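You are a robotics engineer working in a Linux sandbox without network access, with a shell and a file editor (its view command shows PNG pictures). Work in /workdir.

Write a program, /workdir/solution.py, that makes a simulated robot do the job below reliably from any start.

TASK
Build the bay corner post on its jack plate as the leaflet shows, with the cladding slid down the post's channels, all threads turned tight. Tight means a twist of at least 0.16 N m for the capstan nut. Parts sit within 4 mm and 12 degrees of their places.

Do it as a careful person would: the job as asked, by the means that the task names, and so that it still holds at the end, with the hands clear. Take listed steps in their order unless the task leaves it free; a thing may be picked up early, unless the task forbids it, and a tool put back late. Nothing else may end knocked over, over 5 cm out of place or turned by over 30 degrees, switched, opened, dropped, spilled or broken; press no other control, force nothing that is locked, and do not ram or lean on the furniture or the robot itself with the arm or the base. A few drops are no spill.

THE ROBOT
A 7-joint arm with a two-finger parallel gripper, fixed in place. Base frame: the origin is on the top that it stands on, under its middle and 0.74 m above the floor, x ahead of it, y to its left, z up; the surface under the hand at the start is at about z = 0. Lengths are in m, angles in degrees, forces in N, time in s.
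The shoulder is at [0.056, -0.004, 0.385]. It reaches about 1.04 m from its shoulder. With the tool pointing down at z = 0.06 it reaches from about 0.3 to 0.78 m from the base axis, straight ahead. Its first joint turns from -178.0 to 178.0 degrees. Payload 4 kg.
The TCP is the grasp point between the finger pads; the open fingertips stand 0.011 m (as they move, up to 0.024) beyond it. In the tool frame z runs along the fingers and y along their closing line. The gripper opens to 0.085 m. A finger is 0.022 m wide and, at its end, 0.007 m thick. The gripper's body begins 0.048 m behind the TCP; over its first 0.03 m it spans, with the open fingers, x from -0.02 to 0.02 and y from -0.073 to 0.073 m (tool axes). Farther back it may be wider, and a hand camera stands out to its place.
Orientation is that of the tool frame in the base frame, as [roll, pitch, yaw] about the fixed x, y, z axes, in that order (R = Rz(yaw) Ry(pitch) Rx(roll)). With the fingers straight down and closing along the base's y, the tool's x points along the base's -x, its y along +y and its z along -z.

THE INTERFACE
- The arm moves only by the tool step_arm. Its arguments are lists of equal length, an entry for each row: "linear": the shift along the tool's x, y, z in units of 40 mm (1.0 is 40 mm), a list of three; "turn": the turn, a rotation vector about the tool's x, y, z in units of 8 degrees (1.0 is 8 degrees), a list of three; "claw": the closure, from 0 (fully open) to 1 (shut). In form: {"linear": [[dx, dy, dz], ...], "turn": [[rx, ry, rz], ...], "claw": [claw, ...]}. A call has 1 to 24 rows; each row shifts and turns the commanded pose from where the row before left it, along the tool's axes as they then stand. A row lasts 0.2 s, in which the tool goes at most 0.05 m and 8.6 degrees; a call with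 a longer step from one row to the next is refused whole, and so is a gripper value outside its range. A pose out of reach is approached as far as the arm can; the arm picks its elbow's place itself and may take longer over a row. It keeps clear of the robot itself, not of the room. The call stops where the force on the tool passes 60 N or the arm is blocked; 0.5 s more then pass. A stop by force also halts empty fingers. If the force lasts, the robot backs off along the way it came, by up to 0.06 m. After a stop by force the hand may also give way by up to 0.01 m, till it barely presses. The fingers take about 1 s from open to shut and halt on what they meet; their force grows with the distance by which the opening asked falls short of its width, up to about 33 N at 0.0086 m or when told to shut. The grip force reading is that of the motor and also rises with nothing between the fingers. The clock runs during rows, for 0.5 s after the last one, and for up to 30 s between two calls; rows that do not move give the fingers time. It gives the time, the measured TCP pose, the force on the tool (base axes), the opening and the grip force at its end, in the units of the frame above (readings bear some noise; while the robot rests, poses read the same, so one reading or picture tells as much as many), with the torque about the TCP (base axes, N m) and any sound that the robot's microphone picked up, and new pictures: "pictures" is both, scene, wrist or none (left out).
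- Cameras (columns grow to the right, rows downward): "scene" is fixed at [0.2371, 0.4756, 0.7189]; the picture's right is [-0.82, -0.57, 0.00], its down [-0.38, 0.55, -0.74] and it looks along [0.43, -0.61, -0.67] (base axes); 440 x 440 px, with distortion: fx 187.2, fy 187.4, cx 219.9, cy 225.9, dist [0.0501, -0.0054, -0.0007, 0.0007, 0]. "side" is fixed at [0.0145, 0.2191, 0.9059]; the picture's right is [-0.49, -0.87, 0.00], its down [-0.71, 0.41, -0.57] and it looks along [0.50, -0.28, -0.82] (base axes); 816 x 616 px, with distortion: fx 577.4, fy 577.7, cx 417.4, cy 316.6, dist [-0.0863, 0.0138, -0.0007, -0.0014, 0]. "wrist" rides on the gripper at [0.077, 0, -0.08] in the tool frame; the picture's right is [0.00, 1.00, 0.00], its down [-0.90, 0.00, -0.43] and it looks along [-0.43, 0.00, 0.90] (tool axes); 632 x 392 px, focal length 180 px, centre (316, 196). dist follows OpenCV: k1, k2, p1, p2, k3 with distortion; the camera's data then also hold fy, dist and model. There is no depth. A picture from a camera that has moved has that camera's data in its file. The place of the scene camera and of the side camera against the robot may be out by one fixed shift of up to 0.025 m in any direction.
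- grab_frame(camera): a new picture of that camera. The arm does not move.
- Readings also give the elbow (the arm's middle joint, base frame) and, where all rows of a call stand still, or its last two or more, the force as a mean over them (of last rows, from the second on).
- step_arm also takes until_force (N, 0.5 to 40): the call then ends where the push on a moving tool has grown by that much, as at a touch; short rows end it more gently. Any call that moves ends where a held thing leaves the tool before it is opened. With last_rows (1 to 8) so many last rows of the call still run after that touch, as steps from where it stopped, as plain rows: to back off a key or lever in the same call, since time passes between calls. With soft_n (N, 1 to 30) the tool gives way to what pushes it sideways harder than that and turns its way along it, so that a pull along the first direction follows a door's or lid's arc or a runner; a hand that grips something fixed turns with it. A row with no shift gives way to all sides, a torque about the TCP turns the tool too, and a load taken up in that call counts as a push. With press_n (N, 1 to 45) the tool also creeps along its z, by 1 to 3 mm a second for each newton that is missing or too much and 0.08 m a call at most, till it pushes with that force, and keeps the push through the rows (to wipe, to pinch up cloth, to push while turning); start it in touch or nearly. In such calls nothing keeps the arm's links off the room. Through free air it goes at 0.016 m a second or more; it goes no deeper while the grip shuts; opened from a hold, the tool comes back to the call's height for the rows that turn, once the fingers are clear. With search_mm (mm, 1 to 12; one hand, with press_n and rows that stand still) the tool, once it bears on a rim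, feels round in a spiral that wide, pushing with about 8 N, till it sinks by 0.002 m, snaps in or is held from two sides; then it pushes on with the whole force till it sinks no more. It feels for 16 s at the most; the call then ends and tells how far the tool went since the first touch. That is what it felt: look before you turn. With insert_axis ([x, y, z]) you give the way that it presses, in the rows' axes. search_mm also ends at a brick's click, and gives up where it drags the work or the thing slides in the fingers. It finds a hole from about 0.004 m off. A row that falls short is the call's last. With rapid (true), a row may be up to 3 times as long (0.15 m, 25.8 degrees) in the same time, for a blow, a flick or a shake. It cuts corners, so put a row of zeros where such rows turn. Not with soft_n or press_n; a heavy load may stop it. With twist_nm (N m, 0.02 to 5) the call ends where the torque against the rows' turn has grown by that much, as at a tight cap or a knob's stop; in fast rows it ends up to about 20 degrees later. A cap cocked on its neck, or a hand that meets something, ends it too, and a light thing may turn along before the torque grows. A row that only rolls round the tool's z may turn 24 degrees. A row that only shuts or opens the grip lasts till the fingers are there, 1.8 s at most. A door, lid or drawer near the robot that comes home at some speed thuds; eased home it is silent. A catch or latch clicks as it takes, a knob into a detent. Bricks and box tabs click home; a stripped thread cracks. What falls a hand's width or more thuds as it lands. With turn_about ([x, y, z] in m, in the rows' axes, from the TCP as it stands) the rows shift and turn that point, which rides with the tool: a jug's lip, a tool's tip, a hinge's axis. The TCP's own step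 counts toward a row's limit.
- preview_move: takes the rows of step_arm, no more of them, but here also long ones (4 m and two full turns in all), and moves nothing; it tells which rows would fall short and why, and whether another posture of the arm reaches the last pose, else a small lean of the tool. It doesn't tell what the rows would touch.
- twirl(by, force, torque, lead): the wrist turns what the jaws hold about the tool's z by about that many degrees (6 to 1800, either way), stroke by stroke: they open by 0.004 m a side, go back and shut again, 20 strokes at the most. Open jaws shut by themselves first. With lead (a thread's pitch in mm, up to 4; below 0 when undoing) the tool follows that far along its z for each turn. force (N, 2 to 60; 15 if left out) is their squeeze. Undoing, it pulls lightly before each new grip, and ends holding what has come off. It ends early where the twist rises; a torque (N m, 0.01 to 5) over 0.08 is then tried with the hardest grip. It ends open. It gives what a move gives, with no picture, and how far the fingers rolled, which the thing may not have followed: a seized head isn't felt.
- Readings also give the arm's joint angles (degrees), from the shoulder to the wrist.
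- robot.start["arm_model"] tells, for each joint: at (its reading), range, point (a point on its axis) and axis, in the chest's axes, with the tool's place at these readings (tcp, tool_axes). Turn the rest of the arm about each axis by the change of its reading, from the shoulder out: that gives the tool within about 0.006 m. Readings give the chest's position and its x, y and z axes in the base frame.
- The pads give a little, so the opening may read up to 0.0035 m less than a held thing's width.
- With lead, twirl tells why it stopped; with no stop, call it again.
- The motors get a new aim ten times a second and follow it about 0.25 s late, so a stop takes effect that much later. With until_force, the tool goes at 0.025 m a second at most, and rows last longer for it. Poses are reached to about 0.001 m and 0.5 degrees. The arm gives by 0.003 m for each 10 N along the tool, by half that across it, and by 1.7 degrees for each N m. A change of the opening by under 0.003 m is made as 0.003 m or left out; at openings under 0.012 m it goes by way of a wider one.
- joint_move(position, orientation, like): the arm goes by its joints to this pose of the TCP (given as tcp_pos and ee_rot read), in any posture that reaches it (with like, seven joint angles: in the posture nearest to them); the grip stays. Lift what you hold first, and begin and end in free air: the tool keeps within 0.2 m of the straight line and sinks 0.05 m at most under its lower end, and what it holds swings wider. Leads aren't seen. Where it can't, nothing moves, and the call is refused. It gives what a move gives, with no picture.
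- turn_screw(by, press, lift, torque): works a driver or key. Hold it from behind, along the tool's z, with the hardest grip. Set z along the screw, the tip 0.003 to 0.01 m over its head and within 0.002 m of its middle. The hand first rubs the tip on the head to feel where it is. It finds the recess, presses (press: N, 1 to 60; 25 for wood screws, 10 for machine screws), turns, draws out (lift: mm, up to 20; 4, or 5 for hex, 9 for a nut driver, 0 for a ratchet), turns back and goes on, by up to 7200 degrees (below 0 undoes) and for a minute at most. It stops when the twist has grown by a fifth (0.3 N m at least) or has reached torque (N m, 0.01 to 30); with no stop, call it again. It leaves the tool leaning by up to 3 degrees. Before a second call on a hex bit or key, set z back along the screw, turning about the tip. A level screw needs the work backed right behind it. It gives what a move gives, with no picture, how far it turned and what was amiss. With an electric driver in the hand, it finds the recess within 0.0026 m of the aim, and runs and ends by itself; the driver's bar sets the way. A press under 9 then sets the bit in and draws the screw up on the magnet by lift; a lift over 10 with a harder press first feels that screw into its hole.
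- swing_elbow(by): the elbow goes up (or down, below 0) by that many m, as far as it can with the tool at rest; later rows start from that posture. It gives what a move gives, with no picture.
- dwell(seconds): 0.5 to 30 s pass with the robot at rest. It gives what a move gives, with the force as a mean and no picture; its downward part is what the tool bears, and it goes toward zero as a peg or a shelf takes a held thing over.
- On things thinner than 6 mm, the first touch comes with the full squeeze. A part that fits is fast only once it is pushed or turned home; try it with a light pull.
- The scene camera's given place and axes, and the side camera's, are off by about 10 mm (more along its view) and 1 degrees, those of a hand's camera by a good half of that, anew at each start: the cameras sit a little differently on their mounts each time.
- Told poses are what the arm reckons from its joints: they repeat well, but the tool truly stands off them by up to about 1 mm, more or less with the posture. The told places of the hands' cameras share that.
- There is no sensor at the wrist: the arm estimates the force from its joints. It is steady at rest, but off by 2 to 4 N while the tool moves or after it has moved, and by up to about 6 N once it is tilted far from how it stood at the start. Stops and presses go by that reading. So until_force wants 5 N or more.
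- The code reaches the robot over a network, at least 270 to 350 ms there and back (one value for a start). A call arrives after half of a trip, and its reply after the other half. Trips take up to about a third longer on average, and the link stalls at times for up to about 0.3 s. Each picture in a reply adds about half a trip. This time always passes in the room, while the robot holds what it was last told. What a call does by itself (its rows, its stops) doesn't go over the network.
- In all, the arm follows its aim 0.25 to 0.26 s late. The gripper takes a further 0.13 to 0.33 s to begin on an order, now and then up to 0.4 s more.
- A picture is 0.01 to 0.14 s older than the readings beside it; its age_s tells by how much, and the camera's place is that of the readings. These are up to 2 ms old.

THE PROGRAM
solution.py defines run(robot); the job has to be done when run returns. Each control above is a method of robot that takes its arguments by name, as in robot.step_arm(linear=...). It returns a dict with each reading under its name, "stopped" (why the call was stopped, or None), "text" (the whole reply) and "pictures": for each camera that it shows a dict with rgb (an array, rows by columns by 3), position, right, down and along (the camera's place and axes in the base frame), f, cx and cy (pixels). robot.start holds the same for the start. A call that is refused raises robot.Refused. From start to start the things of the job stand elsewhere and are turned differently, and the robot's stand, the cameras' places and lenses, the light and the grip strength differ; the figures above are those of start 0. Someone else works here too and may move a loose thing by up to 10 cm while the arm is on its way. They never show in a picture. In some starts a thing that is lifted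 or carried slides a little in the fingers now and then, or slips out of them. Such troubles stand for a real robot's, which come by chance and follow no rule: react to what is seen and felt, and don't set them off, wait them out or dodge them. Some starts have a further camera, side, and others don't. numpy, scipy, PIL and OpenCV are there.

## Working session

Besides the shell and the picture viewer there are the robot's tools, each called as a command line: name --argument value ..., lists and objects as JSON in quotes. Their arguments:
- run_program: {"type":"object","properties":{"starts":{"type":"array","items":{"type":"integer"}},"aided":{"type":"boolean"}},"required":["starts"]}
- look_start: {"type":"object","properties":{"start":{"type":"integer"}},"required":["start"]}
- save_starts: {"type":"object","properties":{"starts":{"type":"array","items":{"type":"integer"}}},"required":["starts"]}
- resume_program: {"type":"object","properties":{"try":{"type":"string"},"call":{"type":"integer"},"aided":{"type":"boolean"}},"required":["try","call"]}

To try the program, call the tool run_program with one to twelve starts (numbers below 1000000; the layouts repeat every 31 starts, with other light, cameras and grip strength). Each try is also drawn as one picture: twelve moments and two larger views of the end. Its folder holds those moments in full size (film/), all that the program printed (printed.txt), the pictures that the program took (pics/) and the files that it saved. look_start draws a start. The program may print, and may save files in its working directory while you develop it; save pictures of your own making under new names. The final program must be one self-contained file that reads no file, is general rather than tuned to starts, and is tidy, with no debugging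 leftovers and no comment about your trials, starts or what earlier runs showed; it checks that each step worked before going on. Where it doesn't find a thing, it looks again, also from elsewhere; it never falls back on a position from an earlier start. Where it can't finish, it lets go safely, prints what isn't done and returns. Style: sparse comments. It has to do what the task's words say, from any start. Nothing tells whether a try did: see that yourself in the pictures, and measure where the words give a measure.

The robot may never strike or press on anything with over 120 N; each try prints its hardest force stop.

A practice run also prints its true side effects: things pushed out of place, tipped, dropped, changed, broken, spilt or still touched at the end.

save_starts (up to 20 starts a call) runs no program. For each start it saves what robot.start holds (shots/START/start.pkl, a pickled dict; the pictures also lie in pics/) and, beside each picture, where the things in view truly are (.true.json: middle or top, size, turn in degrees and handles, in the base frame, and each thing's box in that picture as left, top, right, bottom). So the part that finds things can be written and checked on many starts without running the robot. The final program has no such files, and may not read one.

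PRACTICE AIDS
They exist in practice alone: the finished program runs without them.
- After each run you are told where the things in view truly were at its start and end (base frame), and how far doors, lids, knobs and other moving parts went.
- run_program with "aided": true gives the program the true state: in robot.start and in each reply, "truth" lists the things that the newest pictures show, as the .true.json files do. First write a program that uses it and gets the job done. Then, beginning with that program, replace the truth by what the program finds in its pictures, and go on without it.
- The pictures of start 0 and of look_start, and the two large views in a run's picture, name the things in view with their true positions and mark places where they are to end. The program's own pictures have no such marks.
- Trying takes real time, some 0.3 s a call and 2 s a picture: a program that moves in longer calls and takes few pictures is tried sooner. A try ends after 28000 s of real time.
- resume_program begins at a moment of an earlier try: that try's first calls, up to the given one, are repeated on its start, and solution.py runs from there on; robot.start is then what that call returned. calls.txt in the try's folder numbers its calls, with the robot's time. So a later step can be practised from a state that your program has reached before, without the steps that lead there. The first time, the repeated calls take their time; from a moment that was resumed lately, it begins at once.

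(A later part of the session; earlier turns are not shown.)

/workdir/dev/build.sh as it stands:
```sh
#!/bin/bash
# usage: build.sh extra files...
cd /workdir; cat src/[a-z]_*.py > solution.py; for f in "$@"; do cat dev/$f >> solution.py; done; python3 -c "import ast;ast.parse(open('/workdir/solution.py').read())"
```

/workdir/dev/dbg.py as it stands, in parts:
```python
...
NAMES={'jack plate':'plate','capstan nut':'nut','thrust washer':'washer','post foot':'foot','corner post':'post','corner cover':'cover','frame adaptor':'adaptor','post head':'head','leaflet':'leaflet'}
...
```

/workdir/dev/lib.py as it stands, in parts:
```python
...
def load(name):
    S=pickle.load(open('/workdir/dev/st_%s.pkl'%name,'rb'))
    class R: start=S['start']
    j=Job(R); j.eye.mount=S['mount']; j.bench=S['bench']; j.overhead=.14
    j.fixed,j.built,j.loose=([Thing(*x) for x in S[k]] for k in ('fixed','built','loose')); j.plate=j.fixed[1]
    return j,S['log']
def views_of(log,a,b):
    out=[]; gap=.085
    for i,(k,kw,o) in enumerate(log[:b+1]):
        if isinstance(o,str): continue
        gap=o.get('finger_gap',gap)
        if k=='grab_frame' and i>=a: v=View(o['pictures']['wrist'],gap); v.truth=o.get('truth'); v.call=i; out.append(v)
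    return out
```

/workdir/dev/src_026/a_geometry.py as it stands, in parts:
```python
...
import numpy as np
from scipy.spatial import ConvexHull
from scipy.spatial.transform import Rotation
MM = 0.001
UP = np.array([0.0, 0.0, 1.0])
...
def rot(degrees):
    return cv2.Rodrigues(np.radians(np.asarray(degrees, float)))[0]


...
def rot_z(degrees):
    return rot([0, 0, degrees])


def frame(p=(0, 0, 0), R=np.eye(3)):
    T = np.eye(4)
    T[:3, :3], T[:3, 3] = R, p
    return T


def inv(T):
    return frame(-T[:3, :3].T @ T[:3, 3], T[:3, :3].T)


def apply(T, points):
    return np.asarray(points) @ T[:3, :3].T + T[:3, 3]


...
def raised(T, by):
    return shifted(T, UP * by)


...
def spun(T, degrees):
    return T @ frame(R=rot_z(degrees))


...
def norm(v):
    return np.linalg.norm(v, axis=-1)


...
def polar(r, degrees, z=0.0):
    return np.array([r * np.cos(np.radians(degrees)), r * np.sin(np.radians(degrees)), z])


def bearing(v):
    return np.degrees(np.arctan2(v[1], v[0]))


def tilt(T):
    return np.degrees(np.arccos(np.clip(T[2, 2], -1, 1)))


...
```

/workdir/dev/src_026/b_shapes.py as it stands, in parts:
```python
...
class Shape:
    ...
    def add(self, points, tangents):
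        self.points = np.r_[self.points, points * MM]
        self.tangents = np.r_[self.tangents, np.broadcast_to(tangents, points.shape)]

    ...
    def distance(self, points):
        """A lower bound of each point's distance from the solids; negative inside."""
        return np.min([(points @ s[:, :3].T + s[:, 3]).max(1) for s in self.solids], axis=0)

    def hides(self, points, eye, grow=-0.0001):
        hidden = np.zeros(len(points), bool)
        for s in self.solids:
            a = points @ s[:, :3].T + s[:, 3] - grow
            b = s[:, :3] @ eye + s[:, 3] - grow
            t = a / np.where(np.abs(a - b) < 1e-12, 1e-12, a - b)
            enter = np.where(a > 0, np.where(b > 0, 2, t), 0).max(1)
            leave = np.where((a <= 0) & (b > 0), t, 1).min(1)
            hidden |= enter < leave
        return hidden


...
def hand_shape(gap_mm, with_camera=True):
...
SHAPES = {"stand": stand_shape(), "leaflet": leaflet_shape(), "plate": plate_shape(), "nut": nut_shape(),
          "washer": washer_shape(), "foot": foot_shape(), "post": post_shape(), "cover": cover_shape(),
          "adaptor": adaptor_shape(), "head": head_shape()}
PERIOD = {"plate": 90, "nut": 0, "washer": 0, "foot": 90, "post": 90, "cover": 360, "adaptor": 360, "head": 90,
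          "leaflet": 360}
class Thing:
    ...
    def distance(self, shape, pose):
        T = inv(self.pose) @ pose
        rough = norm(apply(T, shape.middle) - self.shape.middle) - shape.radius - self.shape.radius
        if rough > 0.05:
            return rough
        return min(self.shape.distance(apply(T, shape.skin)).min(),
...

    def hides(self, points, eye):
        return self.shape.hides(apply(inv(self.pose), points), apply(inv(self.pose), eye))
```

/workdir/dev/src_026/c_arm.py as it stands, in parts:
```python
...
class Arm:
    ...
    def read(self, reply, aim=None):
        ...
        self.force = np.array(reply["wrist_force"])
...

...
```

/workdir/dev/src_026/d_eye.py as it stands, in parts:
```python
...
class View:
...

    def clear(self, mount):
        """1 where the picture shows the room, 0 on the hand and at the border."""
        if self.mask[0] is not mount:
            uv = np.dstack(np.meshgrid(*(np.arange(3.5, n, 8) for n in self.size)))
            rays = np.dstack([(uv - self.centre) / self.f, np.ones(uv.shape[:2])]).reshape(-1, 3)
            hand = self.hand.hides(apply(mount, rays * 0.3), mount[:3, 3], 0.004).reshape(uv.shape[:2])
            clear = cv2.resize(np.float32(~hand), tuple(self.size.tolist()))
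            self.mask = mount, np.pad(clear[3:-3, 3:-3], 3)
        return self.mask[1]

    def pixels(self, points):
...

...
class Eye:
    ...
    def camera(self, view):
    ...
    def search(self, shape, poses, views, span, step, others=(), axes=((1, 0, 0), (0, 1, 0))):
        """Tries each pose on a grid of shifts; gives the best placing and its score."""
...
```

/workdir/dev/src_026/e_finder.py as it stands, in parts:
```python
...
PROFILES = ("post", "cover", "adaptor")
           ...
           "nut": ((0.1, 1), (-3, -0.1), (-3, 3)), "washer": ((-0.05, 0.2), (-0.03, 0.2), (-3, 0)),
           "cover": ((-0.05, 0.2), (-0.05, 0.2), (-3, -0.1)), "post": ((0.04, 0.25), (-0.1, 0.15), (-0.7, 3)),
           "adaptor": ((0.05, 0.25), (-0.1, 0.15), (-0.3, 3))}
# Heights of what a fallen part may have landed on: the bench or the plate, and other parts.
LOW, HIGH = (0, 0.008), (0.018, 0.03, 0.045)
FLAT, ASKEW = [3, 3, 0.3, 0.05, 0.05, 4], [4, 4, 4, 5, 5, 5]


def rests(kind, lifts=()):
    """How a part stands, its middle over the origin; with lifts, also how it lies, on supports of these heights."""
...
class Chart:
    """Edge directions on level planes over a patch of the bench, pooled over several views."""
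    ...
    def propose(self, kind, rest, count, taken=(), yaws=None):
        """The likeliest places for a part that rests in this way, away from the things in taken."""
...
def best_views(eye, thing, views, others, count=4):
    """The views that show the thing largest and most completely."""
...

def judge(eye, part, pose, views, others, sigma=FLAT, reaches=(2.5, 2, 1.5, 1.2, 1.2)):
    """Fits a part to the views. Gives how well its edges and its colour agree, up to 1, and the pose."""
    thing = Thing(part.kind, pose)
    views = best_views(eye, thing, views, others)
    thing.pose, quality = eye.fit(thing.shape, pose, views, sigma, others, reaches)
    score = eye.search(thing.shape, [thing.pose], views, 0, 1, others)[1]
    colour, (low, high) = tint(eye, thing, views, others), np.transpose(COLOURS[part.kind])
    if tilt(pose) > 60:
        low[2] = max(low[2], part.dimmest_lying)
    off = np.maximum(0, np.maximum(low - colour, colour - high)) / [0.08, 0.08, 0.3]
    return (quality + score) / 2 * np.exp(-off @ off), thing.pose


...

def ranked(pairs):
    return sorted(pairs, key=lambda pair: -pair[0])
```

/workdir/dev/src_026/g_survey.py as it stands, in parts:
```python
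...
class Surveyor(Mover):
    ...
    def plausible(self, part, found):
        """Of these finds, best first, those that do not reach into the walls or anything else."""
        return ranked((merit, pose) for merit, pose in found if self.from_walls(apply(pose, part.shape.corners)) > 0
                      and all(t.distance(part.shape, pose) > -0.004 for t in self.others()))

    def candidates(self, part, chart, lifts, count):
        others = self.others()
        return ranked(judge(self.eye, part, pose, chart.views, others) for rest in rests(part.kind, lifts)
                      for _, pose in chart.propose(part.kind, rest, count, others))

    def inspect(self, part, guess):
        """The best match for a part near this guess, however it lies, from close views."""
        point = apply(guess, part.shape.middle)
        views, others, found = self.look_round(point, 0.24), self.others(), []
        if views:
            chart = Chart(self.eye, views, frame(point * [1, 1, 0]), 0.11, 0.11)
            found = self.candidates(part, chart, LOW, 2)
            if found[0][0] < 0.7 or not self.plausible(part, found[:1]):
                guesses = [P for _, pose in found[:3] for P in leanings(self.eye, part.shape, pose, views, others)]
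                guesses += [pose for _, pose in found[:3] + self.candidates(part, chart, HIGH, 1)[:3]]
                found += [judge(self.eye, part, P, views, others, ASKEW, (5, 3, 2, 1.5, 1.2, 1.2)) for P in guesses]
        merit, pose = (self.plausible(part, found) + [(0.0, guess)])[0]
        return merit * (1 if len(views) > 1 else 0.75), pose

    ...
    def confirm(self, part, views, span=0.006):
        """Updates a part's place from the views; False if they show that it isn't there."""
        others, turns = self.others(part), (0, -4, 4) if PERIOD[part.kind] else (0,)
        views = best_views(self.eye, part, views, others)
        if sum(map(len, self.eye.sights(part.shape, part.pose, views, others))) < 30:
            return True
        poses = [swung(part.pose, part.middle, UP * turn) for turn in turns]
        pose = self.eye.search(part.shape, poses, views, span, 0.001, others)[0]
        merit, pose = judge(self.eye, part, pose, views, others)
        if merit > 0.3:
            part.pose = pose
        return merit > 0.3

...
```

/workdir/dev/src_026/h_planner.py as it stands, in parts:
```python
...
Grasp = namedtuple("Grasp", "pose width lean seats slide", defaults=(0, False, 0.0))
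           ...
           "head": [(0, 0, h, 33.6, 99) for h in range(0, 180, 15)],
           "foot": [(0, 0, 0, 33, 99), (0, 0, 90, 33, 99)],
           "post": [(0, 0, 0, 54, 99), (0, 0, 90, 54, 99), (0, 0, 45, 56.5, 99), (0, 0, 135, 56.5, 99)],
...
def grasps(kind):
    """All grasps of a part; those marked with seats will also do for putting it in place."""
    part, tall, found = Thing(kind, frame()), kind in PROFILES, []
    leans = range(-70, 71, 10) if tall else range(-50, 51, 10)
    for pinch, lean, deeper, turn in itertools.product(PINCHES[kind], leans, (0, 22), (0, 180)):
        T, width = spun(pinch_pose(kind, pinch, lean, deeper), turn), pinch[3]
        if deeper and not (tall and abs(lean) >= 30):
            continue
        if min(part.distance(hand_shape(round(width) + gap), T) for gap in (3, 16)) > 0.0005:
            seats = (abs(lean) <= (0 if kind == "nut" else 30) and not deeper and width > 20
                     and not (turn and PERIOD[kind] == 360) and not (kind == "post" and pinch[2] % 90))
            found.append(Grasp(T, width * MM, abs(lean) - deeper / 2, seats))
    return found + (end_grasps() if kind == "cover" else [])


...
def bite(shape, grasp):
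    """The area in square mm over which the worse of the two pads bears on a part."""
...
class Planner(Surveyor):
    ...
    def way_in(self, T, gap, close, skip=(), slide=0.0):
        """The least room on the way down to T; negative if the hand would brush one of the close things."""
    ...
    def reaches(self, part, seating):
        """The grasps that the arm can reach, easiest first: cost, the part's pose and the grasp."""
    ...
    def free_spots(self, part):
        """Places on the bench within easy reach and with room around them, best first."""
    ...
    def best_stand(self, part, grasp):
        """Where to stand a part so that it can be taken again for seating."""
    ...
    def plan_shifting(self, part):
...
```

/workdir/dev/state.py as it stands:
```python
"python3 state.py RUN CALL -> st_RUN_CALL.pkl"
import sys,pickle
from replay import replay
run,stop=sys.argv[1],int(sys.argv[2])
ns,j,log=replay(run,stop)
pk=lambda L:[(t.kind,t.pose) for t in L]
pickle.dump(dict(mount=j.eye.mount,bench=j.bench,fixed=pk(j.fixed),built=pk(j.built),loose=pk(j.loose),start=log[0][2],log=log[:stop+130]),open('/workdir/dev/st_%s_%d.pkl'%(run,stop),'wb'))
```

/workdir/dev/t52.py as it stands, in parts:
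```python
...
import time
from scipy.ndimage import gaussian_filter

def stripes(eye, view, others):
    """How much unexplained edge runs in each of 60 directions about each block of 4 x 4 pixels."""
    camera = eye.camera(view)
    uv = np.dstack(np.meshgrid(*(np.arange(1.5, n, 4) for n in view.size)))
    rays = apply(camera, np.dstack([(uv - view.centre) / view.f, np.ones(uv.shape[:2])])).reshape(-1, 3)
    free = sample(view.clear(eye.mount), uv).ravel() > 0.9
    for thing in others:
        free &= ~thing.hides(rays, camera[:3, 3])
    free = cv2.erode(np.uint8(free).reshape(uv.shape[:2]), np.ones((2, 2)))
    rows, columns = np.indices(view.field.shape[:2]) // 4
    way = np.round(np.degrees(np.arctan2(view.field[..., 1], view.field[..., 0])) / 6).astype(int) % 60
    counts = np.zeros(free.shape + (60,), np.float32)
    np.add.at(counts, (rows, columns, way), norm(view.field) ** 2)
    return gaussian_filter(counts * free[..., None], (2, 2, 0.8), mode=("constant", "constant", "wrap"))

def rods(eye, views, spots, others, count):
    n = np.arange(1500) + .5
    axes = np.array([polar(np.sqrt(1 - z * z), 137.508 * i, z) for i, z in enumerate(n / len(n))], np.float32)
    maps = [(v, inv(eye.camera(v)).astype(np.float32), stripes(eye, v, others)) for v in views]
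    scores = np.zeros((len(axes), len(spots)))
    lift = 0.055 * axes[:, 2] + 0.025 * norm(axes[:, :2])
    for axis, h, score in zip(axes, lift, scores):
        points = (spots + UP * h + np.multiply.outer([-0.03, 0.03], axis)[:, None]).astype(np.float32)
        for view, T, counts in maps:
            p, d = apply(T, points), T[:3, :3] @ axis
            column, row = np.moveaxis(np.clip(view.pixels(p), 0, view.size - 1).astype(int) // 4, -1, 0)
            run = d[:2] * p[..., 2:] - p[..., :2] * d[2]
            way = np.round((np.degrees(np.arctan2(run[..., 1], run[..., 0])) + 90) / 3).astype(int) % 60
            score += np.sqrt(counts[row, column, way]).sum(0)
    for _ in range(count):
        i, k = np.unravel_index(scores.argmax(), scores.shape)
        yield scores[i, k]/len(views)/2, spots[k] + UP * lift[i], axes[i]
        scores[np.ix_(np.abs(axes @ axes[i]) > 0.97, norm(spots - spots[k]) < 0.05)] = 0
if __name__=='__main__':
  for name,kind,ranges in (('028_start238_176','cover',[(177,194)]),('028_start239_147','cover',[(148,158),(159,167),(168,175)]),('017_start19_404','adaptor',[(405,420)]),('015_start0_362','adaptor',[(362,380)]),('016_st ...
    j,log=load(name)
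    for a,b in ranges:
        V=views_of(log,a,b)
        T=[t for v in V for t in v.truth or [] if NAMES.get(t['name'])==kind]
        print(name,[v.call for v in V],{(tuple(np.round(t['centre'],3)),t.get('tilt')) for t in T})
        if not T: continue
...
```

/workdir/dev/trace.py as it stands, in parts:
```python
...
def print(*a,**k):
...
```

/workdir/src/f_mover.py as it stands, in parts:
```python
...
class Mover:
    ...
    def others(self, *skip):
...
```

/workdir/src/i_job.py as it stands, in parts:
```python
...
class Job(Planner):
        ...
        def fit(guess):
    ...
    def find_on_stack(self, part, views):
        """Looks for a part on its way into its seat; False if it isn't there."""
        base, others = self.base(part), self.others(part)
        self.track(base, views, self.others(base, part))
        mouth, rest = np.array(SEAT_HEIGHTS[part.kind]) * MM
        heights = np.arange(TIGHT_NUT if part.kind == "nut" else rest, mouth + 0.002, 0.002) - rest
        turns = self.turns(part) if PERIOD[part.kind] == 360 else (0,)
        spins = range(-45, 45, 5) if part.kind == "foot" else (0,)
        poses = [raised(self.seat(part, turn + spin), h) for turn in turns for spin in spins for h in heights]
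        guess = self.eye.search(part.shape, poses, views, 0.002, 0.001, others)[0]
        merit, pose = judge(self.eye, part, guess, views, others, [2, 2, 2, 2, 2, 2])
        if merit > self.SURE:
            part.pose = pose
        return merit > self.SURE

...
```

```bash
cd /workdir; cp -r src dev/src_028; python3 - <<'EOF'
def sub(p,*pairs):
    s=open(p).read()
    for a,b in pairs:
        assert s.count(a)==1,(p,a,s.count(a))
        s=s.replace(a,b)
    open(p,'w').write(s)
sub('src/a_geometry.py',("from scipy.spatial import ConvexHull","from scipy.ndimage import gaussian_filter\nfrom scipy.spatial import ConvexHull"))
sub('src/b_shapes.py',('''    def hides(self, points, eye):
        return self.shape.hides(apply(inv(self.pose), points), apply(inv(self.pose), eye))''','''    def hides(self, points, eye, grow=-0.0001):
        return self.shape.hides(apply(inv(self.pose), points), apply(inv(self.pose), eye), grow)'''))
sub('src/d_eye.py',('''    def clear(self, mount):
        """1 where the picture shows the room, 0 on the hand and at the border."""
        if self.mask[0] is not mount:
            uv = np.dstack(np.meshgrid(*(np.arange(3.5, n, 8) for n in self.size)))
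            rays = np.dstack([(uv - self.centre) / self.f, np.ones(uv.shape[:2])]).reshape(-1, 3)
            hand = self.hand.hides(apply(mount, rays * 0.3), mount[:3, 3], 0.004).reshape(uv.shape[:2])
            clear = cv2.resize(np.float32(~hand), tuple(self.size.tolist()))
            self.mask = mount, np.pad(clear[3:-3, 3:-3], 3)
        return self.mask[1]
''','''    def uncovered(self, camera, blocker):
        """1 where the picture doesn't show this shape or thing, from a camera with this pose in the same frame."""
        uv = np.dstack(np.meshgrid(*(np.arange(3.5, n, 8) for n in self.size)))
        rays = np.dstack([(uv - self.centre) / self.f, np.ones(uv.shape[:2])]).reshape(-1, 3)
        hidden = blocker.hides(apply(camera, rays), camera[:3, 3], 0.004).reshape(uv.shape[:2])
        return cv2.resize(np.float32(~hidden), tuple(self.size.tolist()))

    def clear(self, mount):
        """1 where the picture shows the room, 0 on the hand and at the border."""
        if self.mask[0] is not mount:
            self.mask = mount, np.pad(self.uncovered(mount, self.hand)[3:-3, 3:-3], 3)
        return self.mask[1]
'''))
sub('src/e_finder.py',
('''"post": ((0.04, 0.25), (-0.1, 0.15), (-0.7, 3)),
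           "adaptor": ((0.05, 0.25), (-0.1, 0.15), (-0.3, 3))}''','''"post": ((0.04, 0.28), (-0.16, 0.15), (-0.7, 3)),
           "adaptor": ((0.05, 0.28), (-0.16, 0.15), (-0.3, 3))}'''),
('''FLAT, ASKEW = [3, 3, 0.3, 0.05, 0.05, 4], [4, 4, 4, 5, 5, 5]
''','''# How freely a pose is fitted: the spread of its six coordinates, and the reach in pixels of each round.
FLAT = [3, 3, 0.3, 0.05, 0.05, 4], (2.5, 2, 1.5, 1.2, 1.2)
UPRIGHT = [2, 2, 2, 2, 2, 2], (2.5, 2, 1.5, 1.2, 1.2)
ASKEW = [4, 4, 4, 5, 5, 5], (5, 3, 2, 1.5, 1.2, 1.2)
'''),
('''def judge(eye, part, pose, views, others, sigma=FLAT, reaches=(2.5, 2, 1.5, 1.2, 1.2)):''','''def judge(eye, part, pose, views, others, freedom=FLAT, leeway=0.08):'''),
('''eye.fit(thing.shape, pose, views, sigma, others, reaches)''','''eye.fit(thing.shape, pose, views, freedom[0], others, freedom[1])'''),
(''' / [0.08, 0.08, 0.3]''',''' / [1, 1, 4] / leeway'''),
('''def ranked(pairs):''','''def stripes(eye, view, others):
    """How much edge, not of these things, runs in each of 60 directions about each block of 4 x 4 pixels."""
    free = np.min([view.clear(eye.mount)] + [view.uncovered(eye.camera(view), t) for t in others], axis=0) > 0.7
    way = np.round(np.degrees(np.arctan2(view.field[..., 1], view.field[..., 0])) / 6 + 30).astype(int) % 60
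    counts = np.zeros((*((view.size[::-1] + 3) // 4), 60), np.float32)
    np.add.at(counts, (*(np.indices(way.shape) // 4), way), free * norm(view.field) ** 2)
    return np.sqrt(gaussian_filter(counts, (2.5, 2.5, 0.8), mode=("constant", "constant", "wrap")))


def rods(chart, others, count):
    """The likeliest middles and axes for a profile at any slant: its long edges all run one way."""
    spots = apply(chart.origin, chart.cells[::6, ::6].reshape(-1, 3))
    axes = np.array([polar(np.sqrt(1 - z * z), 137.508 * i, z) for i, z in enumerate(np.linspace(0, 1, 1500))])
    heights = 0.055 * axes[:, 2] + 0.025 * norm(axes[:, :2])
    scores = np.zeros((len(axes), len(spots)), np.float32)
    for view in chart.views:
        T, counts = inv(chart.eye.camera(view)), stripes(chart.eye, view, others)
        for axis, height, score in zip(axes, heights, scores):
            points, run = apply(T, spots + UP * height + np.outer([-0.03, 0.03], axis)[:, None]), T[:3, :3] @ axis
            run = run[:2] * points[..., 2:] - points[..., :2] * run[2]
            way = np.round(np.degrees(np.arctan2(run[..., 1], run[..., 0])) / 3).astype(int) % 60
            column, row = np.moveaxis(np.clip(view.pixels(points), 0, view.size - 1).astype(int) // 4, -1, 0)
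            score += counts[row, column, way].sum(0)
    for _ in range(count):
        i, k = np.unravel_index(scores.argmax(), scores.shape)
        yield spots[k] + UP * heights[i], axes[i]
        scores[np.ix_(np.abs(axes @ axes[i]) > 0.85, norm(spots - spots[k]) < 0.07)] = 0


def slants(kind, chart, others, count):
    """The likeliest poses for a profile that has one end on the bench and leans on something."""
    shape = SHAPES[kind]
    for middle, axis in rods(chart, others, count):
        slant = frame(middle, rot_z(bearing(axis)) @ rot([0, np.degrees(np.arccos(axis[2])), 0]))
        poses = [spun(slant, roll) @ frame(-shape.middle) for roll in range(0, PERIOD[kind], 6)]
        views = best_views(chart.eye, Thing(kind, poses[0]), chart.views, others)
        poses = [raised(P, lift - apply(P, shape.corners)[:, 2].min()) for P in poses for lift in LOW]
        yield chart.eye.search(shape, poses, views, 0.042, 0.003, others)[0]


def ranked(pairs):'''))
sub('src/g_survey.py',
('''t.distance(part.shape, pose) > -0.004''','''t.distance(part.shape, pose) > -0.007'''),
('''        return ranked(judge(self.eye, part, pose, chart.views, others) for rest in rests(part.kind, lifts)
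                      for _, pose in chart.propose(part.kind, rest, count, others))
''','''        found = [judge(self.eye, part, pose, chart.views, others) for rest in rests(part.kind, lifts)
                 for _, pose in chart.propose(part.kind, rest, count, others)]
        if lifts == HIGH and part.kind in PROFILES:
            found += [judge(self.eye, part, pose, chart.views, others, ASKEW)
                      for pose in slants(part.kind, chart, others, 2 * count)]
        return ranked(found)
'''),
('''others, ASKEW, (5, 3, 2, 1.5, 1.2, 1.2)) for P in guesses]''','''others, ASKEW) for P in guesses]'''),
('''        merit, pose = judge(self.eye, part, pose, views, others)
        if merit > 0.3:''','''        merit, pose = judge(self.eye, part, pose, views, others, leeway=0.2)
        if merit > 0.3:'''))
sub('src/i_job.py',("others, [2, 2, 2, 2, 2, 2])","others, UPRIGHT)"))
sub('src/h_planner.py',
('''"foot": [(0, 0, 0, 33, 99), (0, 0, 90, 33, 99)],''','''"foot": [(0, 0, 0, 33, 99), (0, 0, 90, 33, 99), (0, 0, 45, 46.7, 99), (0, 0, 135, 46.7, 99)],'''),
('''            seats = (abs(lean) <= (0 if kind == "nut" else 30) and not deeper and width > 20
                     and not (turn and PERIOD[kind] == 360) and not (kind == "post" and pinch[2] % 90))
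            found.append(Grasp(T, width * MM, abs(lean) - deeper / 2, seats))''','''            by_corners = kind in ("foot", "post") and pinch[2] % 90 != 0
            seats = (abs(lean) <= (0 if kind == "nut" else 30) and not deeper and width > 20
                     and not (turn and PERIOD[kind] == 360) and not by_corners)
            found.append(Grasp(T, width * MM, abs(lean) - deeper / 2 + 25 * by_corners, seats))'''))
EOF
cd dev; cat > t54.py <<'EOF'
from lib import *
import time
for name,kind,ranges in (('028_start238_176','cover',[(177,194)]),('028_start239_147','cover',[(148,158),(159,167),(168,175)]),('016_start14_140','cover',[(140,153)])):
    j,log=load(name)
    for a,b in ranges:
        V=views_of(log,a,b)
        T=[t for v in V for t in v.truth or [] if NAMES.get(t['name'])==kind]
        print(name,[v.call for v in V],T[-1].get('tilt'))
        c=np.array(T[-1]['centre']); 
        part=min([p for p in j.loose if p.kind==kind],key=lambda p:norm(p.middle-c)); j.loose.remove(part)
        t0=time.time(); O=j.others(part)
        half=.27 if a==ranges[0][0] else .11
        F=j.candidates(part,Chart(j.eye,V,frame((part.middle if half>.2 else c+.02)*[1,1,0]),half,half),HIGH,2 if half>.2 else 1)
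        for m,Q in F[:3]:
            print('   m %.2f'%m,np.round((apply(Q,part.shape.middle)-c)*1000),'tilt %.0f'%tilt(Q), 'pen %.1f'%(1000*min(t.distance(part.shape,Q) for t in O)))
        print('   t',time.time()-t0); j.loose.append(part); old=part.pose; part.pose=F[0][1]
        for f in (j.plan_seating,j.plan_shifting):
            r=f(part); print('   ',r and (r[1].lean,r[1].width,r[2],np.round((r[0]@r[1].pose)[:3,2],2)))
        part.pose=old
j,log=load('028_start234_110'); 
part=Thing('foot',j.bench@frame([-.28039,.10393,0],rot_z(-166))); j.loose=[p for p in j.loose if p.kind!='foot']+[part]
r=j.plan_shifting(part); print(r and (r[1].lean,r[1].width,r[2],bite(part.shape,r[1])))
EOF
python3 t54.py
```

```text
028_start238_176 [182, 187, 192, 194] 57
   m 0.63 [ 0. -0.  1.] tilt 57 pen 2.5
   m 0.13 [ -22. -203.  -32.] tilt 90 pen 23.0
   m 0.13 [ -12. -221.   -7.] tilt 90 pen 13.4
   t 35.95085334777832
    None
    (39.0, 0.01, 0.016, array([ 0.08, -0.09, -0.99]))
028_start239_147 [152, 154, 156, 158] 34
   m 0.59 [0. 0. 1.] tilt 34 pen -4.3
   m 0.34 [-10.   2. -13.] tilt 65 pen 1.7
   m 0.25 [-21.  -7.  -5.] tilt 90 pen -15.2
   t 34.02962827682495
    None
    (39.0, 0.01, 0.016, array([-0.36,  0.09, -0.93]))
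028_start239_147 [161, 163, 165, 167] 33
   m 0.46 [ 0.  1. -0.] tilt 33 pen -3.8
   m 0.19 [-26. -16. -16.] tilt 90 pen -23.6
   m 0.18 [-17.  -7. -10.] tilt 3 pen 0.1
   t 17.35647940635681
    None
    (29.0, 0.01, 0.016, array([-0.17,  0.05, -0.98]))
028_start239_147 [169, 171, 173, 175] 33
   m 0.66 [ 0.  1. -1.] tilt 33 pen -2.2
   m 0.27 [-1.  7. -1.] tilt 80 pen 6.8
   m 0.17 [-26. -21. -14.] tilt 90 pen -26.1
   t 16.37437677383423
    None
    (29.0, 0.01, 0.016, array([-0.1 , -0.06, -0.99]))
016_start14_140 [144, 149, 153] 90
   m 0.58 [-0. -0.  0.] tilt 90 pen -3.2
   m 0.22 [ 3.  8. 27.] tilt 90 pen -2.5
   m 0.22 [  7.   7. -11.] tilt 90 pen -4.2
   t 31.7036452293396
    None
    (59.0, 0.01, 0.016, array([ 0.01, -0.38, -0.92]))
(55.0, 0.046700000000000005, 0.016, np.int64(56))
```

```bash
cd /workdir; dev/build.sh dbg.py trace.py; awk 'length>120' src/*.py | wc -l
```

```text
0
```

run_program --starts '[234,238,239,241]' --aided true

```text
start 234: the program ran to its end; ended at 1143 s after 388 calls; force stops 0; side effects: none; picture: runs/029_start234/film.png
truly, at the start (base frame, m): thrust washer middle [0.41, 0.08, 0.004], turned 89.0 degrees; post foot middle [0.877, 0.297, 0.015], turned -105.0 degrees; corner post middle [0.777, 0.1, 0.055], turned -78.0 degrees; frame adaptor middle [0.547, -0.121, 0.055], turned -45.0 degrees; frame adaptor middle [0.579, 0.047, 0.055], turned 73.0 degrees; corner cover middle [0.698, 0.034, 0.055], turned 140.0 degrees; post head middle [0.273, -0.172, 0.02], turned 10.0 degrees; capstan nut middle [0.469, 0.041, 0.009], turned -29.0 degrees; leaflet middle [0.86, -0.073, 0.133], turned -138.0 degrees; jack plate middle [0.608, 0.17, 0.03], turned -135.0 degrees
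truly, at the end (base frame, m): thrust washer middle [0.607, 0.17, 0.036], turned 82.0 degrees; post foot middle [0.607, 0.17, 0.055], turned -135.0 degrees; corner post middle [0.608, 0.17, 0.101], turned -46.0 degrees; frame adaptor middle [0.631, 0.147, 0.101], turned -46.0 degrees; frame adaptor middle [0.585, 0.148, 0.101], turned -135.0 degrees; corner cover middle [0.608, 0.178, 0.101], turned 44.0 degrees; post head middle [0.607, 0.17, 0.158], turned 44.0 degrees; capstan nut middle [0.608, 0.17, 0.023], turned -61.0 degrees; jack plate middle [0.608, 0.17, 0.03], turned -136.0 degrees; leaflet middle [0.86, -0.073, 0.133], turned -138.0 degrees
#386 The post is built.

start 238: the program ran to its end; ended at 941 s after 320 calls; force stops 0; side effects: none; picture: runs/029_start238/film.png
truly, at the start (base frame, m): thrust washer middle [0.497, -0.054, 0.004], turned -15.0 degrees; post foot middle [0.706, 0.368, 0.015], turned -76.0 degrees; corner post middle [0.707, 0.216, 0.055], turned 47.0 degrees; frame adaptor middle [0.229, -0.203, 0.055], turned -41.0 degrees; frame adaptor middle [0.436, 0.04, 0.055], turned 143.0 degrees; corner cover middle [0.657, 0.061, 0.055], turned 128.0 degrees; post head middle [0.318, -0.049, 0.02], turned -53.0 degrees; capstan nut middle [0.426, -0.148, 0.009], turned -157.0 degrees; jack plate middle [0.573, 0.135, 0.03], turned -135.0 degrees
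truly, at the end (base frame, m): thrust washer middle [0.574, 0.135, 0.036], turned 15.0 degrees; post foot middle [0.572, 0.135, 0.055], turned -45.0 degrees; corner post middle [0.571, 0.134, 0.101], turned 45.0 degrees; frame adaptor middle [0.593, 0.112, 0.101], turned -45.0 degrees; frame adaptor middle [0.548, 0.112, 0.101], turned -135.0 degrees; corner cover middle [0.572, 0.142, 0.101], turned 45.0 degrees; post head middle [0.572, 0.134, 0.158], turned -46.0 degrees; capstan nut middle [0.573, 0.135, 0.023], turned -120.0 degrees; jack plate middle [0.573, 0.135, 0.03], turned -136.0 degrees; leaflet middle [0.798, -0.146, 0.133], turned -137.0 degrees
#318 The post is built.

start 239: the program ran to its end; ended at 724 s after 203 calls; force stops 0; side effects: none; picture: runs/029_start239/film.png
truly, at the start (base frame, m): thrust washer middle [0.575, 0.098, 0.004], turned 44.0 degrees; post foot middle [0.347, 0.335, 0.015], turned -58.0 degrees; corner post middle [0.19, 0.422, 0.055], turned 118.0 degrees; frame adaptor middle [0.65, 0.292, 0.055], turned 86.0 degrees; frame adaptor middle [0.543, 0.462, 0.055], turned -79.0 degrees; corner cover middle [0.182, 0.246, 0.055], turned -162.0 degrees; post head middle [0.64, 0.495, 0.02], turned -93.0 degrees; capstan nut middle [0.464, 0.156, 0.009], turned 55.0 degrees; jack plate middle [0.5, 0.31, 0.03], turned 0.0 degrees
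truly, at the end (base frame, m): thrust washer middle [0.5, 0.309, 0.036], turned 67.0 degrees; post foot middle [0.5, 0.311, 0.055], turned -90.0 degrees; corner post middle [0.012, 0.339, 0.028], turned -156.0 degrees; frame adaptor middle [0.65, 0.292, 0.055], turned 86.0 degrees; frame adaptor middle [0.543, 0.462, 0.055], turned -79.0 degrees; corner cover middle [0.182, 0.246, 0.055], turned -162.0 degrees; post head middle [0.64, 0.495, 0.02], turned -93.0 degrees; capstan nut middle [0.5, 0.31, 0.023], turned 54.0 degrees
#201 Stopped: the post cannot be gripped. Not fitted: post, cover, adaptor, adaptor, head

start 241: the program ran to its end; ended at 798 s after 280 calls; force stops 0; side effects: none; picture: runs/029_start241/film.png
truly, at the start (base frame, m): thrust washer middle [0.395, 0.086, 0.004], turned -138.0 degrees; post foot middle [0.194, 0.278, 0.015], turned -14.0 degrees; corner post middle [0.306, 0.44, 0.055], turned -13.0 degrees; frame adaptor middle [0.435, 0.383, 0.055], turned -71.0 degrees; frame adaptor middle [0.413, 0.002, 0.055], turned -163.0 degrees; corner cover middle [0.442, 0.531, 0.055], turned -114.0 degrees; post head middle [0.357, -0.174, 0.02], turned -157.0 degrees; capstan nut middle [0.288, 0.15, 0.009], turned -110.0 degrees; leaflet middle [0.647, 0.363, 0.133], turned -84.0 degrees; jack plate middle [0.31, 0.3, 0.03], turned -90.0 degrees
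truly, at the end (base frame, m): thrust washer middle [0.31, 0.301, 0.036], turned -99.0 degrees; post foot middle [0.31, 0.3, 0.055], turned 1.0 degrees; corner post middle [0.31, 0.301, 0.101], turned 1.0 degrees; frame adaptor middle [0.311, 0.269, 0.101], turned -89.0 degrees; frame adaptor middle [0.342, 0.302, 0.101], turned 0.0 degrees; corner cover middle [0.305, 0.306, 0.101], turned 91.0 degrees; post head middle [0.311, 0.301, 0.158], turned -89.0 degrees; capstan nut middle [0.31, 0.3, 0.023], turned -79.0 degrees; jack plate middle [0.31, 0.3, 0.03], turned -90.0 degrees; leaflet middle [0.647, 0.363, 0.133], turned -84.0 degrees
#278 The post is built.
```

```bash
cd /workdir; sed -n '/plan_seating post/,$p' runs/029_start239/dbg.txt | cut -c1-170 | grep -v candidates | head -50; for s in 234 238; do echo $s; grep -E "PRINT|refind|plan_shifting" runs/029_start$s/dbg.txt | cut -c1-130; done; cat dev/slips.py | head -30
```

```text
#137 plan_seating post lean 0 w 54 play 16 goal 270
#145 pick post t 497 z 99.7 F [-0.6, 0.0, 0.5] gap 54.0 stop 
#146 insert RAISED Lost('the post slipped out of the fingers')
PRINT the post slipped out of the fingers; looking for it
#169 inspect post 0.67 [-336.46  123.14   28.65] tilt [-54.14  18.76] yaw 70.76 ERR [-0.2  0.1  0.5] tilt 90/90
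#169 refind post [-336.46  123.14   28.65] tilt [-54.14  18.76] yaw 70.76
#169 plan_seating post none
#169 plan_shifting post lean 84 w 56 play 16 goal [-346.32  112.8     0.  ] tilt [0. 0.] yaw 179.89
#178 pick post t 622 z 32.0 F [0.1, -0.1, 0.4] gap 56.4 stop 
PRINT REFUSED joint_move {'position': [0.1564094283863682, 0.4200058337403155, 0.249078204283705], 'orientation': [179.20594600175687, 69.90439062743337, -45.755823273729
#181 stand RAISED Lost('the post slipped out of the fingers')
PRINT the post slipped out of the fingers; looking for it
#201 inspect post 0.69 [-510.78   79.36   28.6 ] tilt [ 23.41 -52.29] yaw 24.13 ERR [ 0.1 -0.   0.6] tilt 90/90
#201 refind post [-510.78   79.36   28.6 ] tilt [ 23.41 -52.29] yaw 24.13
#201 plan_seating post none
#201 plan_shifting post none
PRINT Stopped: the post cannot be gripped. Not fitted: post, cover, adaptor, adaptor, head
234
#100 plan_shifting foot lean 55 w 46 play 16 goal [  37.19 -219.76    0.  ] tilt [0. 0.] yaw -4.87
PRINT the foot slipped out of the fingers; looking for it
#131 refind foot [ -24.82 -184.82    1.3 ] tilt [-0.    0.02] yaw 174.55
PRINT the cover slipped out of the fingers; looking for it
#213 refind cover [109.51 193.14   0.59] tilt [-0.17  0.31] yaw -84.13
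PRINT the adaptor slipped out of the fingers; looking for it
#268 refind adaptor [ 58.21 203.42  28.28] tilt [ 29.46 -49.14] yaw -149.05
#268 plan_shifting adaptor lean 29 w 15 play 16 goal [208.05  31.     0.  ] tilt [0. 0.] yaw -44.87
PRINT the head slipped out of the fingers; looking for it
#365 refind head [275.43  96.94   8.25] tilt [ 30.28 -10.49] yaw 159.71
PRINT The post is built.
238
PRINT the nut slipped out of the fingers; looking for it
#59 refind nut [311.85  84.68  -0.49] tilt [ 0. -0.] yaw 134.96
PRINT the nut slipped out of the fingers; looking for it
#88 refind nut [310.17  86.32  -0.43] tilt [ 0. -0.] yaw 134.96
PRINT the adaptor slipped out of the fingers; looking for it
#247 refind adaptor [87.29 11.46 -0.47] tilt [ 0.01 -0.03] yaw -49.50
PRINT The post is built.
import pickle,sys,glob,numpy as np
for d in sorted(sum([glob.glob('/workdir/runs/%s_start*'%r) for r in sys.argv[1:]],[])):
    try: L=pickle.load(open(d+'/log.pkl','rb'))
    except Exception as e: continue
    t0=None; n=0; out=[]
    for i,(k,kw,o) in enumerate(L):
        if isinstance(o,str): continue
        if k=='step_arm' and kw['claw'][-1]==1 and t0 is None: t0=o['time']; p0=np.array(o['tcp_pos']); g0=o['finger_gap']; i0=i; n+=1
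        elif t0 is not None and 'finger_gap' in o:
            if k=='step_arm' and kw['claw'][-1]<1: t0=None
            elif 'left the' in (o['stopped'] or '') or o['finger_gap']<g0-.005:
                out.append('#%d w%.0f %s call+%d dt %.1f d %s %s'%(i,g0*1000,k,i-i0,o['time']-t0,np.round((np.array(o['tcp_pos'])-p0)*1000),(o['stopped'] or '')[:25])); t0=None
    print(d[-11:],n,'grips'); [print('    ',x) for x in out]
```

View /workdir/runs/029_start239/film.png

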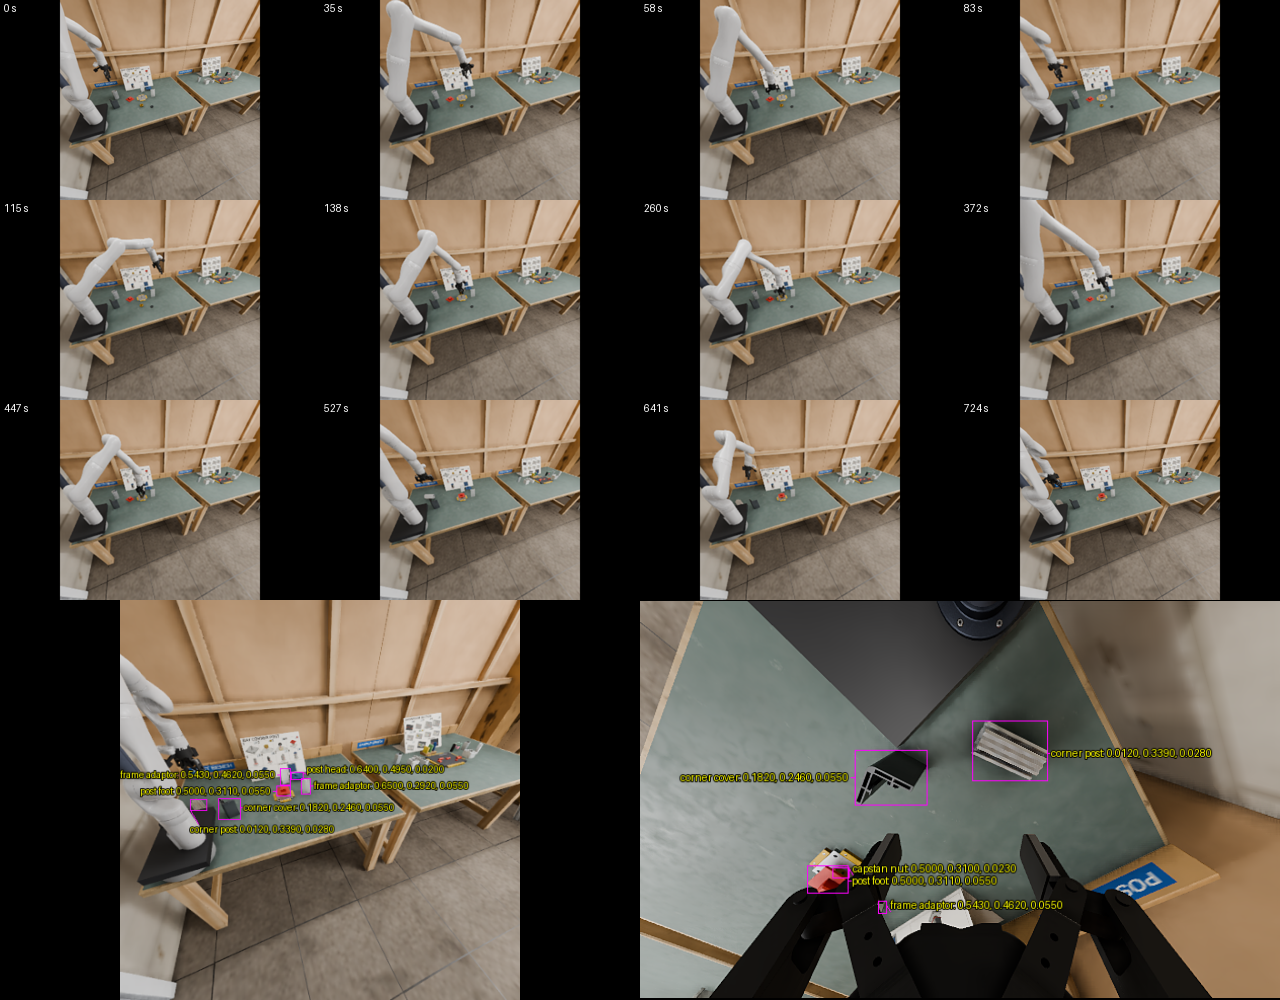

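```bash
cd /workdir/dev; python3 t26.py 029_start239 176 183 | cut -c1-250; python3 state.py 029_start239 201 2>&1 | tail -2; cat > t55.py <<'EOF'
from lib import *
j,log=load('029_start239_201')
print([(p.kind,np.round(p.middle,3)) for p in j.loose])
part=[p for p in j.loose if p.kind=='post'][0]
R=j.reaches(part,False); print(len(R),j.free_spots(part))
for cost,pose,g in R[:40]:
    T=pose@g.pose; gap=g.width+.008
    hand=hand_shape(round(gap/MM))
    print('%.1f'%cost,g.lean,round(g.width*1000),np.round(T[:3,2],2),np.round(T[:3,0],2),'way %.3f'%j.way_in(T,gap,[part]),{t.kind:round(t.distance(hand,T),3) for t in j.others() if t.distance(hand,T)<.02}, '%.1f'%j.best_stand(part,g)[0])
EOF
python3 t55.py
```

```text
176 step 8 [  0.31  -0.27 -76.86] t 619.0 [130.5 445.5  32.1] [-175.1, -19.6, 159.4] F [-0.2, -0.8, 1.8] g 0.0732 
177 grab [130.35 445.77  32.39] 0.018
178 step 1 [0. 0. 0.] t 621.7 [130.2 445.5  32. ] [-175.2, -19.9, 159.1] F [0.1, -0.1, 0.4] g 0.0564 
179 step 9 [  0.01   0.28 175.03] t 624.4 [130.  445.5 207.3] [-175.1, -19.8, 159.1] F [0.4, 0.2, -2.8] g 0.0564 
180 joint_move it found no way there; nothing moved
181 step 24 [-42.04 -46.33  33.19] t 627.1 [113.7 411.6 198.9] [-150.4, -16.5, 110.9] F [1.4, -1.4, 0.8] g 0.0079 stopped in row 8: the held thing left th
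182 step 1 [0. 0. 0.] t 628.5 [113.8 411.7 198.9] [-150.5, -16.5, 110.9] F [1.5, -1.4, 1.0] g 0.0199 
[('head', array([0.64, 0.5 , 0.02])), ('cover', array([0.18, 0.24, 0.05])), ('adaptor', array([0.65, 0.29, 0.06])), ('adaptor', array([0.54, 0.46, 0.06])), ('post', array([0.01, 0.34, 0.03]))]
13 [array([0.15, 0.42, 0.  ]), array([0.25, 0.37, 0.  ]), array([0.44, 0.11, 0.  ]), array([0.45, 0.05, 0.  ])]
6.5 74.0 56 [ 0.26 -0.43 -0.86] [-0.32  0.8  -0.5 ] way -0.024 {'post': np.float64(0.004)} 0.9
6.5 84.0 56 [ 0.2  -0.28 -0.94] [-0.36  0.87 -0.34] way -0.005 {'post': np.float64(0.003)} 1.0
7.2 75.0 56 [ 0.31 -0.56 -0.76] [-0.27  0.72 -0.64] way -0.049 {'post': np.float64(0.003)} 0.1
7.2 65.0 56 [ 0.36 -0.68 -0.64] [-0.21  0.61 -0.76] way -0.062 {'post': np.float64(0.003)} 0.0
7.2 85.0 56 [ 0.26 -0.43 -0.86] [-0.32  0.8  -0.5 ] way -0.033 {'post': np.float64(0.004)} 0.1
7.2 95.0 56 [ 0.2  -0.28 -0.94] [-0.36  0.87 -0.34] way -0.014 {'post': np.float64(0.003)} 0.9
7.9 84.0 56 [ 0.2  -0.28 -0.94] [ 0.36 -0.87  0.34] way -0.004 {'post': np.float64(0.003)} 0.1
8.3 74.0 56 [ 0.26 -0.43 -0.86] [ 0.32 -0.8   0.5 ] way -0.023 {'post': np.float64(0.004)} 0.1
8.9 55.0 56 [ 0.39 -0.78 -0.5 ] [ 0.15 -0.48  0.86] way -0.072 {'post': np.float64(0.004)} 0.1
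8.9 65.0 56 [ 0.36 -0.68 -0.64] [ 0.21 -0.61  0.76] way -0.062 {'post': np.float64(0.003)} 0.1
9.0 75.0 56 [ 0.31 -0.56 -0.76] [ 0.27 -0.72  0.64] way -0.049 {'post': np.float64(0.003)} 0.1
9.0 85.0 56 [ 0.26 -0.43 -0.86] [ 0.32 -0.8   0.5 ] way -0.032 {'post': np.float64(0.004)} 0.1
9.0 95.0 56 [ 0.2  -0.28 -0.94] [ 0.36 -0.87  0.34] way -0.013 {'post': np.float64(0.003)} 0.1
```

```bash
cd /workdir/dev; cat t37.py; cat mklay.py | head -30
```

```text
"kinematic dry run of whole jobs: t37.py part(0/1) seeds"
from lib import *
lay=pickle.load(open('lay2.pkl','rb'))
START=pickle.load(open('/workdir/shots/0/start.pkl','rb'))
class R:
    start=START
    class Refused(Exception): pass
class FakeArm:
    def __init__(s,j):
        s.j=j; s.kin=j.kin; s.aim=s.pose=j.arm.pose; s.joints=j.arm.joints; s.gap=.085; s.stopped=None; s.bad=0; s.tight=1
    def follow(s,poses,**k):
        for P in poses:
            q=s.kin.solve(P,1.0)
            if q is None: s.bad+=1
            else: s.joints=q
            s.aim=s.pose=P
        return True
    def line(s,T,step=.03,**k): return s.follow(between(s.aim,T,step))
    def settle(s,*a): pass
    def swing(s,T,q): s.aim=s.pose=T; s.joints=q; return True
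    def open_to(s,g): s.gap=s.j.want-.001 if g==0 else min(g,.085)
class Dry(Job):
    def picture(s): return None
    def confirm(s,*a): return True
    def strays(s,*a): return []
    def check_grip(s,v): pass
    def track(s,*a): pass
    def pick(s,part,pose,grasp,play): s.want=grasp.width; s.picks+=1; super().pick(part,pose,grasp,play)
    def screw(s,n): n.pose=raised(n.pose,TIGHT_NUT-n.pose[2,3])
    def look_back(s,part):
        s.go(raised(s.arm.aim,.04)); s.rise()
        if part.kind!='nut': part.pose=s.nearest_seat(part)
def one(s,seed):
    j=Dry(R); j.arm=FakeArm(j); j.picks=0; th=[Thing(*x) for x in lay[s]]; j.overhead=.14
    j.plate=[t for t in th if t.kind=='plate'][0]; j.bench=j.plate.pose; j.fixed+=[j.plate]+[t for t in th if t.kind=='leaflet']
    j.loose=[t for t in th if t.kind in ORDER]; parts=sorted(j.loose,key=lambda t:ORDER.index(t.kind))
    rng=np.random.default_rng([s,seed])
    if seed:
        for p in parts:
            for _ in range(30):
                P=swung(p.pose,p.middle,UP*rng.uniform(-40,40)); P=shifted(P,polar(rng.uniform(.04,.1),rng.uniform(0,360)))
                if min(t.distance(p.shape,P) for t in j.others(p))>.012: p.pose=P; break
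    msg=''
    for p in parts:
        try: j.install(p)
        except Trouble as e:
            msg+=' FAIL %s %s at %s (r %.2f) held %s;'%(p.kind,e,np.round(p.middle[:2],3),norm(p.middle[:2]-[.056,0]),bool(j.held))
            j.held=None; j.arm.gap=.085; j.arm.swing(j.kin.tool,j.kin.at)
            p.pose=j.seat(p,j.turns(p)[0]); p.pose[2,3]-=.012*(p.kind=='nut'); j.loose.remove(p); j.built.append(p)
    return j,msg
if __name__=='__main__':
  for s in sorted(lay)[int(sys.argv[1])::2]:
    for seed in map(int,sys.argv[2].split(',')):
        j,msg=one(s,seed)
        if msg or j.arm.bad or j.picks>11: print(s,seed,'picks',j.picks,'bad',j.arm.bad,msg,flush=True)
from lib import *
import os,re
lay=pickle.load(open('lay.pkl','rb')); out={}
for d in sorted(glob.glob('../runs/*')):
    s=int(re.search(r'start(\d+)',d).group(1))%31
    if s in out or not os.path.exists(d+'/log.pkl'): continue
    try: log=pickle.load(open(d+'/log.pkl','rb'))
    except Exception as e: continue
    th=[]
    if len(log[0])!=3 or len(log[-1])!=3: continue
    for *_,o in log[:60]:
        if isinstance(o,str): continue
        for t in true_things(o.get('truth') or []):
            same=[u for u in th if u.kind==t.kind]
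            if len(same)<(2 if t.kind=='adaptor' else 1) and all(norm(u.middle-t.middle)>.02 for u in same): th.append(t)
    if len(th)==10: out[s]=[(t.kind,t.pose) for t in th]
    del log
for s in lay:
    if s not in out and len(lay[s])==10: out[s]=lay[s]
print(sorted(out)); pickle.dump(out,open('lay2.pkl','wb'))
```

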